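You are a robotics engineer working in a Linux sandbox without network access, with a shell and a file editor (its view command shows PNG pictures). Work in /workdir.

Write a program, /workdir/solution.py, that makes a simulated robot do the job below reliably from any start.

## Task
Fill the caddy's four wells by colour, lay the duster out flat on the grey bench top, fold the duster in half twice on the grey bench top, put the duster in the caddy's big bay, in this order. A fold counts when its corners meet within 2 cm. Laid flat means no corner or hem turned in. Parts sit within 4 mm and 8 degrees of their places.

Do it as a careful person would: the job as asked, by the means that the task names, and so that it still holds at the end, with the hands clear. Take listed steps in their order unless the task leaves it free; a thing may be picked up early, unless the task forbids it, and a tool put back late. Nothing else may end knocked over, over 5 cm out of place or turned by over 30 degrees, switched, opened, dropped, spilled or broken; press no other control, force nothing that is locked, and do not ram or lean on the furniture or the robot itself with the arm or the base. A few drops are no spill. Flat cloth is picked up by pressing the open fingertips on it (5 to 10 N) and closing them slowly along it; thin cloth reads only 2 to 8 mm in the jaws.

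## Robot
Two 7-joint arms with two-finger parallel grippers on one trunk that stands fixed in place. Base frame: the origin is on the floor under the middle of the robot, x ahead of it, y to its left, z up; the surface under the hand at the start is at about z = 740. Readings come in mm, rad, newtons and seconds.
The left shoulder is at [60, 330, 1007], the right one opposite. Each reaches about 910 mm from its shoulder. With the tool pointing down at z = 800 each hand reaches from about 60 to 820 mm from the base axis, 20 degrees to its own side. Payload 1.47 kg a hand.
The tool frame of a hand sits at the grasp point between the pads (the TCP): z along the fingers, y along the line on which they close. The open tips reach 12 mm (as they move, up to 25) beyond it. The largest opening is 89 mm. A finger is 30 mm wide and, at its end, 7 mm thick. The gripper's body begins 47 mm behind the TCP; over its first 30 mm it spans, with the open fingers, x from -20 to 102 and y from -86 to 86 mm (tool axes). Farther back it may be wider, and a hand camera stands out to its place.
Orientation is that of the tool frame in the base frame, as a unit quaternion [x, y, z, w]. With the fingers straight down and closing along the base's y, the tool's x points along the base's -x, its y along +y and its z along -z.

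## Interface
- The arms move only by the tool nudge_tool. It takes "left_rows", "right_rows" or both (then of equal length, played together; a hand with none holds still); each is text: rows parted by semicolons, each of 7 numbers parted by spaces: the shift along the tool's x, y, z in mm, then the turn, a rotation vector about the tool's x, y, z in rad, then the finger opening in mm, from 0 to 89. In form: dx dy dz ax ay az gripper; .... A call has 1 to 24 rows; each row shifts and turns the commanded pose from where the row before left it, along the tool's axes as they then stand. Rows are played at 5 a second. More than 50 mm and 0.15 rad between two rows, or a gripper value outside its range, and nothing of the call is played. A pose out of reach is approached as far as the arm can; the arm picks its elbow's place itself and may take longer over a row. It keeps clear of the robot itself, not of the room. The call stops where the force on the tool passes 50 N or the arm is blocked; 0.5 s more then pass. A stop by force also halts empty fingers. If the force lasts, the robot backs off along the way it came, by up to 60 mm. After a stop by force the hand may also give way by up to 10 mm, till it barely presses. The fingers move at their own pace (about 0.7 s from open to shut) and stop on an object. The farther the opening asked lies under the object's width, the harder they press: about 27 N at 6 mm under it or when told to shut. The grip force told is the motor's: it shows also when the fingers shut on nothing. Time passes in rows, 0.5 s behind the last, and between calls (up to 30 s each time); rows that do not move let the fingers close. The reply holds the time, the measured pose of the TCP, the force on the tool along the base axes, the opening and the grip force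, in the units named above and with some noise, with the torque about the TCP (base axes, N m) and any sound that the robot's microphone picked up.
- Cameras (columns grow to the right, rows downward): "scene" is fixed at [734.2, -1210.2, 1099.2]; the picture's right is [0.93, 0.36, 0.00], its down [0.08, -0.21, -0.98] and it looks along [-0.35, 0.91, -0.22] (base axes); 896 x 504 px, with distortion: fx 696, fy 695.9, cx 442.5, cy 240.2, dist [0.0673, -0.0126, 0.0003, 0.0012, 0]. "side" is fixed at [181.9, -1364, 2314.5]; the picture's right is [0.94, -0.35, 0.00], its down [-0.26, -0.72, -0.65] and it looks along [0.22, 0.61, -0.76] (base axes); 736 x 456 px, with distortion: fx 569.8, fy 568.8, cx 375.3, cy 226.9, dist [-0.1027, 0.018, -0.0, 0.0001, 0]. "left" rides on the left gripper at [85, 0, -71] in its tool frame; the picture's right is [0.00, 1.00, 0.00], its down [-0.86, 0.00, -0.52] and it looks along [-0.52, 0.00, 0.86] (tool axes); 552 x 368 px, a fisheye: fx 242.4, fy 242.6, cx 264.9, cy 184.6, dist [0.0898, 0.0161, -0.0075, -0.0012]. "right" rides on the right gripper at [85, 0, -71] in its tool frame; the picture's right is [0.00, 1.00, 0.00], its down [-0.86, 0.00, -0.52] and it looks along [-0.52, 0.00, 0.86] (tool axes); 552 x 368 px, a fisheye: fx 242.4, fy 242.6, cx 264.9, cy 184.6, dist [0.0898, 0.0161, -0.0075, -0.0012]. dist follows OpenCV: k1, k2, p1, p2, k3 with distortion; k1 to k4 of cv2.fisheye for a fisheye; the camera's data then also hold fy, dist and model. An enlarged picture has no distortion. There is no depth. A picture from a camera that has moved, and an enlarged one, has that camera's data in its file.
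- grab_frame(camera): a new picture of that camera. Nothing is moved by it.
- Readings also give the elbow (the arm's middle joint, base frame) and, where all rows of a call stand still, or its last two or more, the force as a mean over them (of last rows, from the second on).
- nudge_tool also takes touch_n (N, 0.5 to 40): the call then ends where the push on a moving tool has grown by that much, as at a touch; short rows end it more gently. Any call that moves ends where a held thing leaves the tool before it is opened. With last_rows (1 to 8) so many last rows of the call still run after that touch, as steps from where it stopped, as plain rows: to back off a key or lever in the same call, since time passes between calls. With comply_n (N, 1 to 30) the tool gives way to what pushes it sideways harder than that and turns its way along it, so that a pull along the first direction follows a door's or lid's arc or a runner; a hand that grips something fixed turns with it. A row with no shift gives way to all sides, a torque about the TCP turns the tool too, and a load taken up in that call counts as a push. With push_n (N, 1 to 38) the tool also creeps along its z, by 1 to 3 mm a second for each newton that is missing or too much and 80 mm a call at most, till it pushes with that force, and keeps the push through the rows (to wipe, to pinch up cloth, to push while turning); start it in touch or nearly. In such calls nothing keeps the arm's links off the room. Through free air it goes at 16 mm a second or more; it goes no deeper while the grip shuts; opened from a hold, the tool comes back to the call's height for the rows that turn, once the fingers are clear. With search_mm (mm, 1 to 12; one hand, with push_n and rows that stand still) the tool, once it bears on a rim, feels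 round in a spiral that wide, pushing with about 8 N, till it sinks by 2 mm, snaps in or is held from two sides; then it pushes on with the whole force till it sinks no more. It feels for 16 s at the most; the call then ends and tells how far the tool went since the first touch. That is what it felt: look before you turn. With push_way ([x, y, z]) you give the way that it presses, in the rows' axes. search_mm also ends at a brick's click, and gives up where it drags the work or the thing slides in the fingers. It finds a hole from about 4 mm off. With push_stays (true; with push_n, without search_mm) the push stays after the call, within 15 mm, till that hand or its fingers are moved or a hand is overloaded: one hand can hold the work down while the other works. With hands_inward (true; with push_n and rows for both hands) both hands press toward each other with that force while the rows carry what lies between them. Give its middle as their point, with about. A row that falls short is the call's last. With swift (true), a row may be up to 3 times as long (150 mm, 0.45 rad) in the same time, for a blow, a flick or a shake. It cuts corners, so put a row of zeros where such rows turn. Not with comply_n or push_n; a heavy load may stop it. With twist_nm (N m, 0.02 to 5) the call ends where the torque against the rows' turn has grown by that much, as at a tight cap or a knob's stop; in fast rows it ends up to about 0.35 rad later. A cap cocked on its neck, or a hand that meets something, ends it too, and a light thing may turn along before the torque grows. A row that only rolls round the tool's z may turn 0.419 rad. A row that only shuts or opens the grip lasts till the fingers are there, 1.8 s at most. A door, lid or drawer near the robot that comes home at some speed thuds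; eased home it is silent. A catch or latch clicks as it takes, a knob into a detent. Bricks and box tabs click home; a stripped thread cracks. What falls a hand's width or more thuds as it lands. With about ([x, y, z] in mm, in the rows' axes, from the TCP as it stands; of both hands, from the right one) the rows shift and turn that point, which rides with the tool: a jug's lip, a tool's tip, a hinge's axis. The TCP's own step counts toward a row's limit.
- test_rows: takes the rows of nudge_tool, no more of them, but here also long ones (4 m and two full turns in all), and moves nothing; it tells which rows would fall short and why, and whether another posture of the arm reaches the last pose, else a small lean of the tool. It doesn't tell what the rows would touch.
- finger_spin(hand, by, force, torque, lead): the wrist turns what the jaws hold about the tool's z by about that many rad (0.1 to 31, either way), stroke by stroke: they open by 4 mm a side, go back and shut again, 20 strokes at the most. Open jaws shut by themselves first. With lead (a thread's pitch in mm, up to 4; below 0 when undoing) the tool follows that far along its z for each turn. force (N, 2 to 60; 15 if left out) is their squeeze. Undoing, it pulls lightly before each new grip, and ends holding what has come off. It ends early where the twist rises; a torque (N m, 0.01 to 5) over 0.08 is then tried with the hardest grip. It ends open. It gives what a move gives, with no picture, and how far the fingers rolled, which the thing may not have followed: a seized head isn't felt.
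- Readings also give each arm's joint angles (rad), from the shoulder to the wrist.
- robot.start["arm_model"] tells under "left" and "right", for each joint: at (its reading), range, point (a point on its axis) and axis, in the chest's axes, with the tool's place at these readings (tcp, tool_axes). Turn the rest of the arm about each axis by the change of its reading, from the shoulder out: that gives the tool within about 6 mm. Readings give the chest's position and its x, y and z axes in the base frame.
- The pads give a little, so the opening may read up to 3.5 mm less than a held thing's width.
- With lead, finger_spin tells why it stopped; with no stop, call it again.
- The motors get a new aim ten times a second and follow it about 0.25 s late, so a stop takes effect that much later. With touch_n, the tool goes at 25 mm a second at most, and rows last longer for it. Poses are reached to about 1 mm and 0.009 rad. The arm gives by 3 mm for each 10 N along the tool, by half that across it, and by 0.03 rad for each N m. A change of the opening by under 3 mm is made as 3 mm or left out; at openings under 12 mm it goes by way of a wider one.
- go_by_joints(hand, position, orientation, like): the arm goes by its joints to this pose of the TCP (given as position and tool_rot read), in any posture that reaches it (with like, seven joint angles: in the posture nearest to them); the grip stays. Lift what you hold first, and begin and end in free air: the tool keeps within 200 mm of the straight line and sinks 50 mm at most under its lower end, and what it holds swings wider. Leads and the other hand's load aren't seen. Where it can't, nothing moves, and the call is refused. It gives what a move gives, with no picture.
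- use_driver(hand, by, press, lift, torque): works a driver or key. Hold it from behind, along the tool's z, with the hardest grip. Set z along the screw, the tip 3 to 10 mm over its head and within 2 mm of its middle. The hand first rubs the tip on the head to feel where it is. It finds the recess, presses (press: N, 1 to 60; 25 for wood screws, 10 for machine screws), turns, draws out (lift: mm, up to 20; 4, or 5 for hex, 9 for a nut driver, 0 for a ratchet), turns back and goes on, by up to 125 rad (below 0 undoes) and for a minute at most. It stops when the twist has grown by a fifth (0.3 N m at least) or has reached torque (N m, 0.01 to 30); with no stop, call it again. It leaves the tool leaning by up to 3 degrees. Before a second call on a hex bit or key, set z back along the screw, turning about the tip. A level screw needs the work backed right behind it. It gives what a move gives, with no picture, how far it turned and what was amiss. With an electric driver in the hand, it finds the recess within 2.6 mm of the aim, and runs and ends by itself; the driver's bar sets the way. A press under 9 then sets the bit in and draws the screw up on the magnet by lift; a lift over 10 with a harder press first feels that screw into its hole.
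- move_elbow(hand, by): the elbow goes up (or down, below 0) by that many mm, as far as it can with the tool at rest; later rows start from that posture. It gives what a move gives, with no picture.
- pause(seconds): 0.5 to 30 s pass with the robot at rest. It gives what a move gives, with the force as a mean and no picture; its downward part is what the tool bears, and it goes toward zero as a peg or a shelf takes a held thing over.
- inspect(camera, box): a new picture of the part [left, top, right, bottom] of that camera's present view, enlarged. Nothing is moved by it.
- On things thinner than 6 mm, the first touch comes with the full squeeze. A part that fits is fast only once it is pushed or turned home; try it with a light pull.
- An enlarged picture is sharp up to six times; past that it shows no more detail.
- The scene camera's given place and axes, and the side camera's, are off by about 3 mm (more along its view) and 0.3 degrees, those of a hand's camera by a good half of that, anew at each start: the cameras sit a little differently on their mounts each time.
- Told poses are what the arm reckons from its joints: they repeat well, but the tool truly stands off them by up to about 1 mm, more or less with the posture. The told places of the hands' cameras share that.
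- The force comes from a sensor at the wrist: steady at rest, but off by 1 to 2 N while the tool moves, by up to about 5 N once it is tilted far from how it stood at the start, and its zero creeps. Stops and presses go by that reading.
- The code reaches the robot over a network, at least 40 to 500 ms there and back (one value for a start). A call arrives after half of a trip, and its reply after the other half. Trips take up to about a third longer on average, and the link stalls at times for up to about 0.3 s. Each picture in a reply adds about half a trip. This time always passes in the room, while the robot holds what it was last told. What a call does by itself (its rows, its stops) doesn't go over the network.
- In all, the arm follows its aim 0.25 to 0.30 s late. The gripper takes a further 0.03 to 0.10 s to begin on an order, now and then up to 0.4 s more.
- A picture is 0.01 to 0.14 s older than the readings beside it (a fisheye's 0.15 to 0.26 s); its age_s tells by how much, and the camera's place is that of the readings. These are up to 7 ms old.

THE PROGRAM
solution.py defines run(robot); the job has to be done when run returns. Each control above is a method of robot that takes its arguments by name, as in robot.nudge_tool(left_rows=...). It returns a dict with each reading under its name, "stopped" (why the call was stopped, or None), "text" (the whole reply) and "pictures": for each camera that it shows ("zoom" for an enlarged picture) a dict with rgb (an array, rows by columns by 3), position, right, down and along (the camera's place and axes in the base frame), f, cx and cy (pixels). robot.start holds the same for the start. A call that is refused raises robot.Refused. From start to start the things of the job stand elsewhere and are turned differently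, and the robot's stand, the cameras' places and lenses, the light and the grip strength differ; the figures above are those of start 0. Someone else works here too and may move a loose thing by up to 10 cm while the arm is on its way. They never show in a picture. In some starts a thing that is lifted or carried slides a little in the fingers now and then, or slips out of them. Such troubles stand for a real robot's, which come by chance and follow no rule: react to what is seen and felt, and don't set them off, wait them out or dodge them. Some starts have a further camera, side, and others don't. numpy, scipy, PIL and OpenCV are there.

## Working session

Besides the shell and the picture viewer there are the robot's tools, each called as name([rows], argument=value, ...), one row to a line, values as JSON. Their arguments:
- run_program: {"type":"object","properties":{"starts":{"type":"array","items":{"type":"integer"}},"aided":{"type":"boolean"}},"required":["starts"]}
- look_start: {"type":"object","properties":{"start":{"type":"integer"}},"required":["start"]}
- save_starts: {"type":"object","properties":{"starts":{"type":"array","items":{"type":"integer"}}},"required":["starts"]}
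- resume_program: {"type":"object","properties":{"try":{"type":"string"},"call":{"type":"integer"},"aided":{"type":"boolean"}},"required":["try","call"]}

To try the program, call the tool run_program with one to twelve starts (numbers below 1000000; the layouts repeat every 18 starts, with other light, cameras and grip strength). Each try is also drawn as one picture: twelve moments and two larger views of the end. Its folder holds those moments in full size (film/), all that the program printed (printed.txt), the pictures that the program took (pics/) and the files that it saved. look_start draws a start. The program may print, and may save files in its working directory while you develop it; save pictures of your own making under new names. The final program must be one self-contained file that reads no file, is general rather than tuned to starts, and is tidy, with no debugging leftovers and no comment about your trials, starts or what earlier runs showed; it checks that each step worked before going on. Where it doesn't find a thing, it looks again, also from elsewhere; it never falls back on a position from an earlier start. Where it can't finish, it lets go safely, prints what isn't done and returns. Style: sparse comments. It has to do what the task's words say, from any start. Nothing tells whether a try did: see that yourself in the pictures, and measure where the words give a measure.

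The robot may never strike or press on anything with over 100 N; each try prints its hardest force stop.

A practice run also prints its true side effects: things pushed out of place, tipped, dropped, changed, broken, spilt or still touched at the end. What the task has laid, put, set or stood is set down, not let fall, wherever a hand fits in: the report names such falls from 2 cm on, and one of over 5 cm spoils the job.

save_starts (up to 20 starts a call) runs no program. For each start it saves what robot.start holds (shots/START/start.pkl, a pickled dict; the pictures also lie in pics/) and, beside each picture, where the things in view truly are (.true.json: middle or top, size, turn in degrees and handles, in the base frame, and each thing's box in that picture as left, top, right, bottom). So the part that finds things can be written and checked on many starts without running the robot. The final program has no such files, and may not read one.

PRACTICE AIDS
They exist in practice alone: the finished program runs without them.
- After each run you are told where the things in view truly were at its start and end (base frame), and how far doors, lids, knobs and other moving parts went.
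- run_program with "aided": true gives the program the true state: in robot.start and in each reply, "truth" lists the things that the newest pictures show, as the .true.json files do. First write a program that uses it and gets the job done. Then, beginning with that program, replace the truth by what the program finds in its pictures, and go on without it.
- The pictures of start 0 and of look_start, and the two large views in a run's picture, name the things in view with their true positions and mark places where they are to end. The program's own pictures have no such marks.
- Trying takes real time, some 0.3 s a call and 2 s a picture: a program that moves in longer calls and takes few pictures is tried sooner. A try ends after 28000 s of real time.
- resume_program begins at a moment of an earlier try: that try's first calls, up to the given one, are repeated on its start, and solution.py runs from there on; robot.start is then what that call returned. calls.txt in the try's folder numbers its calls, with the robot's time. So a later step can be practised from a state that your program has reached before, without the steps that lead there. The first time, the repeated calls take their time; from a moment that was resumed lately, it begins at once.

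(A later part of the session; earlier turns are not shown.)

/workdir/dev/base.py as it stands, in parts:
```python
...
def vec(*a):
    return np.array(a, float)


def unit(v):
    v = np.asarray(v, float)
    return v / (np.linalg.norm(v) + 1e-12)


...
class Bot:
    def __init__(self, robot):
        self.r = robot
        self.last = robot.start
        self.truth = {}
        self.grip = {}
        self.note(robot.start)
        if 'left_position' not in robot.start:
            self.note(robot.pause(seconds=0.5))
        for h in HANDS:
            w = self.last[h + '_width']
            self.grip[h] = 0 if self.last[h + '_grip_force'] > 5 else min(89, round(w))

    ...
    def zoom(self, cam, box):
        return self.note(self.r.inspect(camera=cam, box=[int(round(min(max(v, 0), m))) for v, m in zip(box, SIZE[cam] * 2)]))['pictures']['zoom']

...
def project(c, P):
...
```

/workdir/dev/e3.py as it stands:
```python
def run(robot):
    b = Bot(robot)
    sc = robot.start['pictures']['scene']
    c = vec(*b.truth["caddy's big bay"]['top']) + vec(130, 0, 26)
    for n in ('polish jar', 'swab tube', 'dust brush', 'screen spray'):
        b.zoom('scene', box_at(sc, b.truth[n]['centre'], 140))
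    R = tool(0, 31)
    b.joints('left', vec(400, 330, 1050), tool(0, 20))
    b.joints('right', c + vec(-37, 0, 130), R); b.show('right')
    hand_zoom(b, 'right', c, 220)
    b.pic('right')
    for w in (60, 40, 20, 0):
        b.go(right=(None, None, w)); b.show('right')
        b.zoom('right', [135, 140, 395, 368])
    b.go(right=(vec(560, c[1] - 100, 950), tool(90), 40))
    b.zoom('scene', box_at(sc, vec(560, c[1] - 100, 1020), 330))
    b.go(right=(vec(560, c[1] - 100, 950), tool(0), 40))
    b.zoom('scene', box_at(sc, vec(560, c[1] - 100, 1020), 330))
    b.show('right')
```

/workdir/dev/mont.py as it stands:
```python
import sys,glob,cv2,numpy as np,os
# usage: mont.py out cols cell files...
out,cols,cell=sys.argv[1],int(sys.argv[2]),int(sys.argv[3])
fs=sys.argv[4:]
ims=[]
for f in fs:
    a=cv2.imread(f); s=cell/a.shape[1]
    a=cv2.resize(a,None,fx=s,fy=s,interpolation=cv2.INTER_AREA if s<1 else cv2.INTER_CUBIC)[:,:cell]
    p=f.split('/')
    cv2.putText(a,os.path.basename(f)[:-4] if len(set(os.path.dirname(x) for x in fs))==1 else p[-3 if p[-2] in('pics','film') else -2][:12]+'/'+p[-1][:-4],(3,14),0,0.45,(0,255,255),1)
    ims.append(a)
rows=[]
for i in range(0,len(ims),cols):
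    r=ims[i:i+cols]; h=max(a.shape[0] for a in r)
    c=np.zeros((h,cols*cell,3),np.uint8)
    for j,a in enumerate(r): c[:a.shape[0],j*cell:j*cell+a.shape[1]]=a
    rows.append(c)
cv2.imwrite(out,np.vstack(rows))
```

```bash
cd /workdir; ls runs; for r in runs/00[6-9]*; do stat -c '%y %n' $r/solution.py $r/film.png; done; python3 dev/mont.py v/a.png 4 460 $(ls runs/*_start16/pics/*.png | grep -v 000_)
```

```text
002_start0
003_start0
004_start0
005_start0
006_start0
006_start13
006_start16
006_start7
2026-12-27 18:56:39.767527877 +0000 runs/006_start0/solution.py
1970-01-01 00:00:00.000000000 +0000 runs/006_start0/film.png
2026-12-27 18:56:37.915286142 +0000 runs/006_start13/solution.py
1970-01-01 00:00:00.000000000 +0000 runs/006_start13/film.png
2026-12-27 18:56:38.468238378 +0000 runs/006_start16/solution.py
1970-01-01 00:00:00.000000000 +0000 runs/006_start16/film.png
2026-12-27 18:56:40.284733607 +0000 runs/006_start7/solution.py
1970-01-01 00:00:00.000000000 +0000 runs/006_start7/film.png
```

View /workdir/v/a.png

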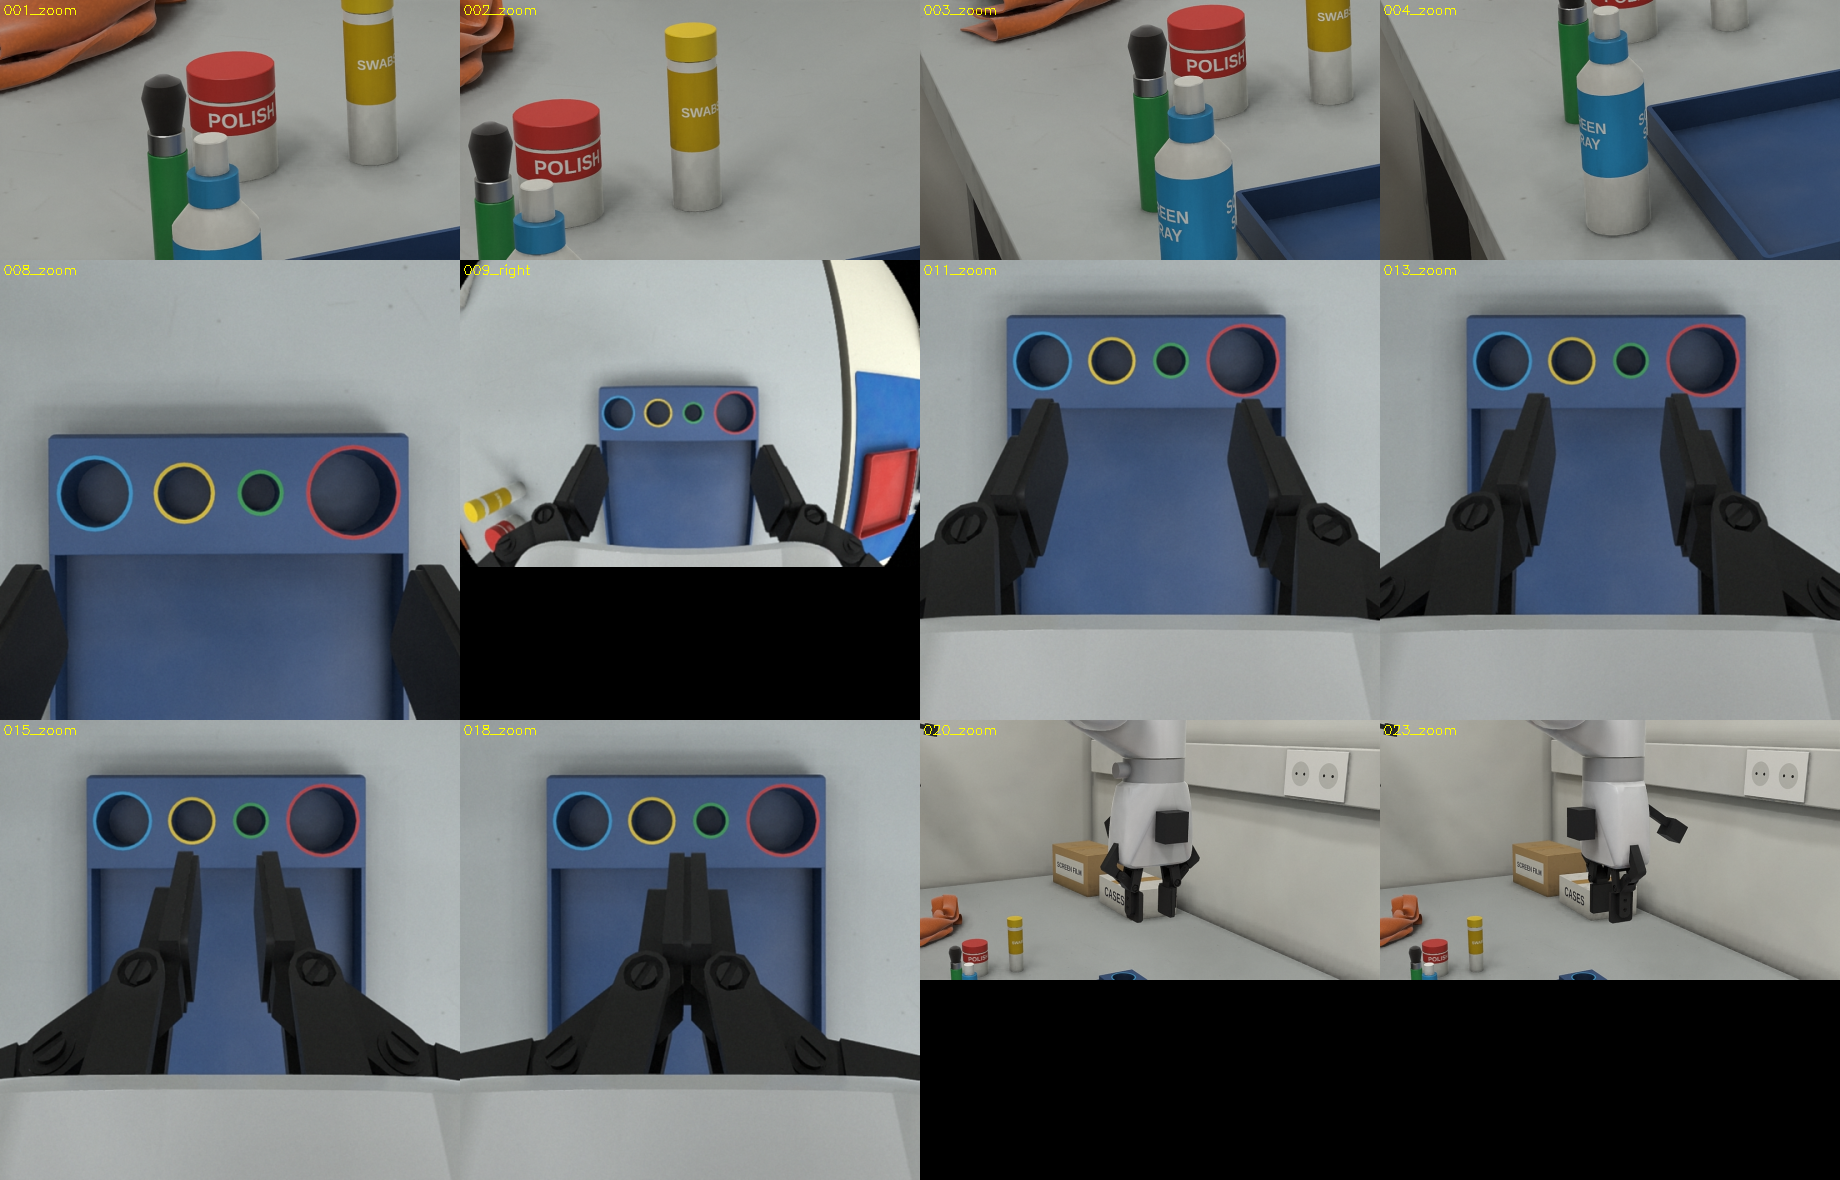

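```bash
cd /workdir/dev && cat > util.py <<'E'
import json,glob,os,sys,pickle
import numpy as np,cv2
np.set_printoptions(precision=1,suppress=True,linewidth=170)
def load(f):
    c=json.load(open(f[:-4]+'.json'))
    for k in ('position','right','down','along','dist'):
        if k in c: c[k]=np.array(c[k],float)
    c['rgb']=cv2.imread(f)[:,:,::-1].copy()
    return c
def truth(s):
    th={}
    for f in glob.glob(f'/workdir/shots/{s}/pics/*.true.json'):
        for t in json.load(open(f))['things']: th[t['name']]=t
    return th
E
cat > t1.py <<'E'
from util import *
exec(open('base.py').read())
def plane(c,O,U,V,nu,nv):
    g=O+np.arange(nv)[:,None,None]*V+np.arange(nu)[None,:,None]*U
    uv=project(c,g.reshape(-1,3)).reshape(nv,nu,2).astype(np.float32)
    return cv2.remap(c['rgb'],uv[...,0],uv[...,1],cv2.INTER_CUBIC)
out=[]
for s in (0,16):
    th=truth(s); c0=np.array(th["caddy's big bay"]['top'])+[130,0,26]
    c=load(sorted(glob.glob(f'../runs/006_start{s}/pics/*zoom.png'))[4])
    im=plane(c,c0+[40,110,0],vec(0,-1/8,0),vec(-1/8,0,0),1760,560).copy()
    for k in range(0,1760,80): cv2.line(im,(k,0),(k,20),(255,0,0),1)
    out.append(im)
    hsv=cv2.cvtColor(im,cv2.COLOR_RGB2HSV).astype(int)
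    r,g,b=[im[...,i].astype(float) for i in range(3)]
    for n,m in dict(red=r-np.maximum(g,b)>30,green=g-np.maximum(r,b)>20,yellow=np.minimum(r,g)-b>40,blue=(g-r>55)&(b>g)).items():
        v,u=np.nonzero(m); P=np.c_[40-v/8,110-u/8]
        sol=np.linalg.lstsq(np.c_[2*P,np.ones(len(P))],(P**2).sum(1),rcond=None)[0]
        d=np.linalg.norm(P-sol[:2],axis=1)
        print(s,n,sol[:2],np.percentile(d,[1,50,99]).round(2))
th=truth(16); ims=[]
for i,n in enumerate(('polish jar', 'swab tube', 'dust brush', 'screen spray')):
    s=7;th=truth(s)
    c=load(sorted(glob.glob(f'../runs/006_start{s}/pics/*zoom.png'))[i])
    p=np.array(th[n]['centre']);p[2]=740
    u=unit(np.cross(p-c['position'],[0,0,1]))
    im=plane(c,p-u*44+[0,0,130],u/5,vec(0,0,-1/5),440,700).copy()
    for k in range(0,700,50): cv2.line(im,(0,k),(30,k),(255,0,0),1); cv2.putText(im,str(130-k//5),(32,k+4),0,.4,(0,0,0))
    for k in range(20,440,50): cv2.line(im,(k,680),(k,700),(255,0,0),1)
    ims.append(im)
cv2.imwrite('../v/a.png',np.vstack([out[1],np.hstack(ims)])[:,:,::-1])
E
python3 t1.py
```

```text
0 red [  7.6 -39.2] [ 4.3 38.  67. ]
0 green [ -0.2 -16.6] [10.2 11.3 12.2]
0 yellow [-0.1 24.4] [14.1 15.3 16.3]
0 blue [ 0.3 64.2] [10.5 21.2 28.4]
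16 red [  8.1 -39.3] [ 3.8 37.5 66.6]
16 green [  0.2 -16.4] [10.1 11.2 12.2]
16 yellow [ 0.  24.5] [14.1 15.2 16.3]
16 blue [-0.1 72.4] [18.3 19.3 20.2]
```

View /workdir/v/a.png

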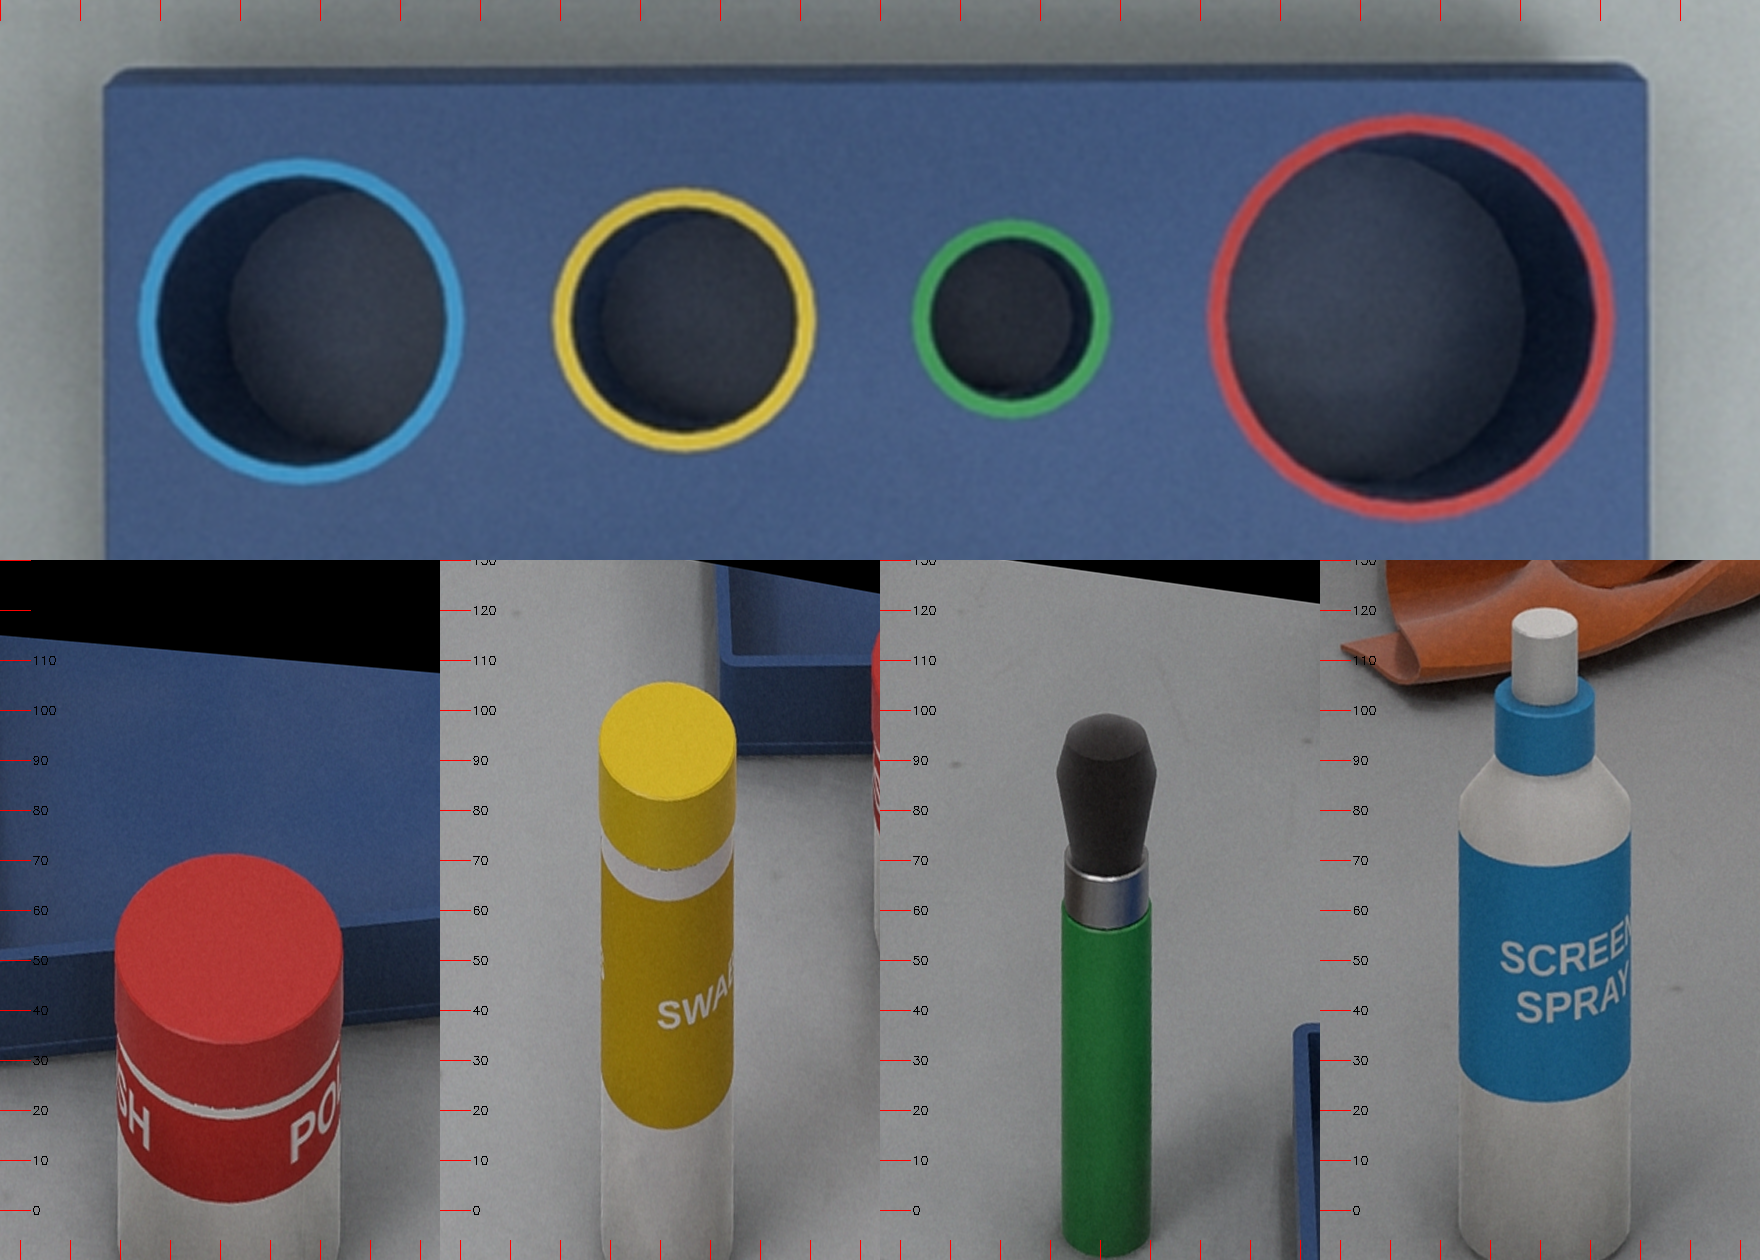

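```bash
cd /workdir/dev && cat > t2.py <<'E'
from util import *
exec(open('base.py').read())
def plane(c,O,U,V,nu,nv):
    g=O+np.arange(nv)[:,None,None]*V+np.arange(nu)[None,:,None]*U
    uv=project(c,g.reshape(-1,3)).reshape(nv,nu,2).astype(np.float32)
    return cv2.remap(c['rgb'],uv[...,0],uv[...,1],cv2.INTER_CUBIC)
ims=[]
for s,p in ((13,[560.5,-475.7,950.1]),):
  for i in (-2,-1):
    c=load(sorted(glob.glob(f'../runs/006_start{s}/pics/*zoom.png'))[i]); print(c['position'])
    im=plane(c,vec(*p)+[-130,0,240],vec(1/3,0,0),vec(0,0,-1/3),780,840).copy()
    for k in range(0,840,60): cv2.line(im,(0,k),(780,k),(255,0,0),1); cv2.putText(im,str(240-k//3),(2,k+12),0,.4,(0,0,0))
    for k in range(30,780,60): cv2.line(im,(k,0),(k,840),(255,0,0),1); cv2.putText(im,str(k//3-130),(k+2,835),0,.4,(0,0,0))
    ims.append(im)
cv2.imwrite('../v/a.png',np.hstack(ims)[:,:,::-1])
E
python3 t2.py
```

```text
[  748.4 -1151.2  1346.3]
[  748.4 -1151.2  1346.3]
```

View /workdir/v/a.png

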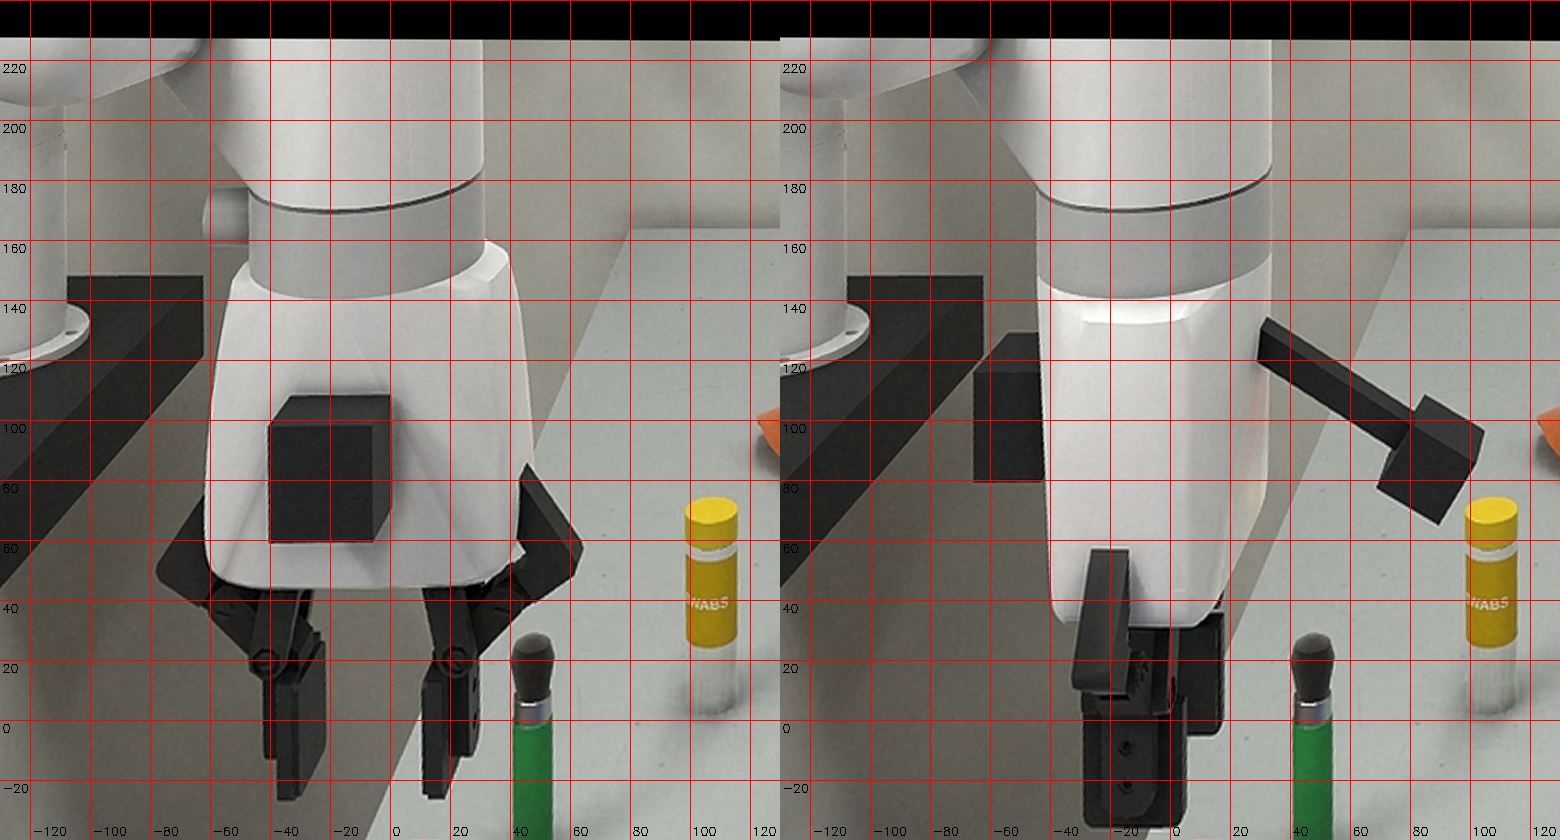

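```bash
cd /workdir/dev && cat > t3.py <<'E'
from util import *
from scipy.spatial.transform import Rotation as Rot
np.set_printoptions(precision=3)
for s in range(18):
    d=pickle.load(open(f'../shots/{s}/start.pkl','rb'))
    for h in ('right',):
        c=d['pictures'][h];R=Rot.from_quat(d[h+'_tool_rot']).as_matrix()
        print(s,h,(R.T@(c['position']-d[h+'_position'])).round(1),R.T@c['along'],c['f'],c['cx'],c['cy'],c['rgb'].shape, '| scene',d['pictures']['scene']['position'],d['pictures']['scene']['rgb'].shape,d['pictures']['scene']['f'], np.median(c['rgb'][150:200,330:360].reshape(-1,3),0))
E
python3 t3.py
```

```text
0 right [ 84.9   0.8 -70.2] [-0.518 -0.     0.856] 242.4 264.9 184.6 (368, 552, 3) | scene [  734.2 -1210.2  1099.2] (504, 896, 3) 696.0 [ 59.  84. 126.]
1 right [ 84.3   0.7 -70.5] [-0.517 -0.001  0.856] 242.4 264.9 184.6 (368, 552, 3) | scene [ 482.6 -994.4 1229.2] (504, 896, 3) 663.4 [185. 181. 173.]
2 right [ 84.5  -0.4 -70.3] [-0.516  0.     0.857] 242.4 264.9 184.6 (368, 552, 3) | scene [  317.6 -1035.2  1146.9] (504, 896, 3) 572.0 [162. 165. 162.]
3 right [ 84.7   0.6 -70.3] [-0.516 -0.     0.857] 242.4 264.9 184.6 (368, 552, 3) | scene [  630.4 -1105.7  1357.1] (504, 896, 3) 603.2 [189. 194. 203.]
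4 right [ 84.8   0.1 -70.6] [-0.516 -0.     0.857] 242.4 264.9 184.6 (368, 552, 3) | scene [  842.9 -1036.3  1355. ] (504, 896, 3) 499.3 [186. 192. 195.]
5 right [ 85.9   0.2 -70.3] [-0.517 -0.001  0.856] 242.4 264.9 184.6 (368, 552, 3) | scene [  637.2 -1414.6  1206.4] (504, 896, 3) 696.0 [123. 126. 123.]
6 right [ 84.3   0.  -70.4] [-0.516 -0.001  0.857] 242.4 264.9 184.6 (368, 552, 3) | scene [  676.7 -1123.9  1145.6] (504, 896, 3) 612.9 [226. 233. 236.]
7 right [ 86.1   0.3 -70.1] [-0.517  0.001  0.856] 242.4 264.9 184.6 (368, 552, 3) | scene [  569.8 -1001.9  1325.6] (504, 896, 3) 644.7 [165. 164. 163.]
8 right [ 84.2   0.7 -70.1] [-0.519 -0.001  0.855] 242.4 264.9 184.6 (368, 552, 3) | scene [ 795.2 -936.4 1385. ] (504, 896, 3) 494.5 [198. 205. 200.]
9 right [ 85.3  -0.9 -70.2] [-0.518  0.003  0.855] 242.4 264.9 184.6 (368, 552, 3) | scene [  584.4 -1149.3  1211.2] (504, 896, 3) 670.9 [178. 176. 168.]
10 right [ 84.9   1.  -70.1] [-0.518  0.     0.855] 242.4 264.9 184.6 (368, 552, 3) | scene [  795.2 -1180.8  1286. ] (504, 896, 3) 587.1 [156. 163. 161.]
11 right [ 86.1   0.1 -70.2] [-0.517 -0.001  0.856] 242.4 264.9 184.6 (368, 552, 3) | scene [   84.7 -1422.   1275.5] (504, 896, 3) 696.0 [159. 155. 148.]
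12 right [ 84.7   0.5 -70.1] [-0.516 -0.001  0.857] 242.4 264.9 184.6 (368, 552, 3) | scene [  251.4 -1120.5  1339.6] (504, 896, 3) 650.5 [151. 155. 159.]
13 right [ 84.4   0.6 -70.4] [-0.517 -0.     0.856] 242.4 264.9 184.6 (368, 552, 3) | scene [  748.4 -1151.2  1346.3] (504, 896, 3) 575.5 [163. 165. 159.]
14 right [ 85.6  -0.7 -70.3] [-0.518 -0.001  0.855] 242.4 264.9 184.6 (368, 552, 3) | scene [ 991.2 -944.1 1288.5] (504, 896, 3) 485.5 [185. 196. 198.]
15 right [ 86.    0.3 -70.2] [-0.517  0.     0.856] 242.4 264.9 184.6 (368, 552, 3) | scene [  639.8 -1084.8  1407.3] (504, 896, 3) 564.5 [149. 148. 138.]
16 right [ 84.5   0.1 -70.3] [-0.517 -0.     0.856] 242.4 264.9 184.6 (368, 552, 3) | scene [  150.7 -1096.   1163. ] (504, 896, 3) 654.5 [151. 158. 158.]
17 right [ 84.6   0.2 -70.3] [-0.518 -0.002  0.856] 242.4 264.9 184.6 (368, 552, 3) | scene [  43.2 -957.7 1188.4] (504, 896, 3) 671.5 [186. 190. 184.]
```

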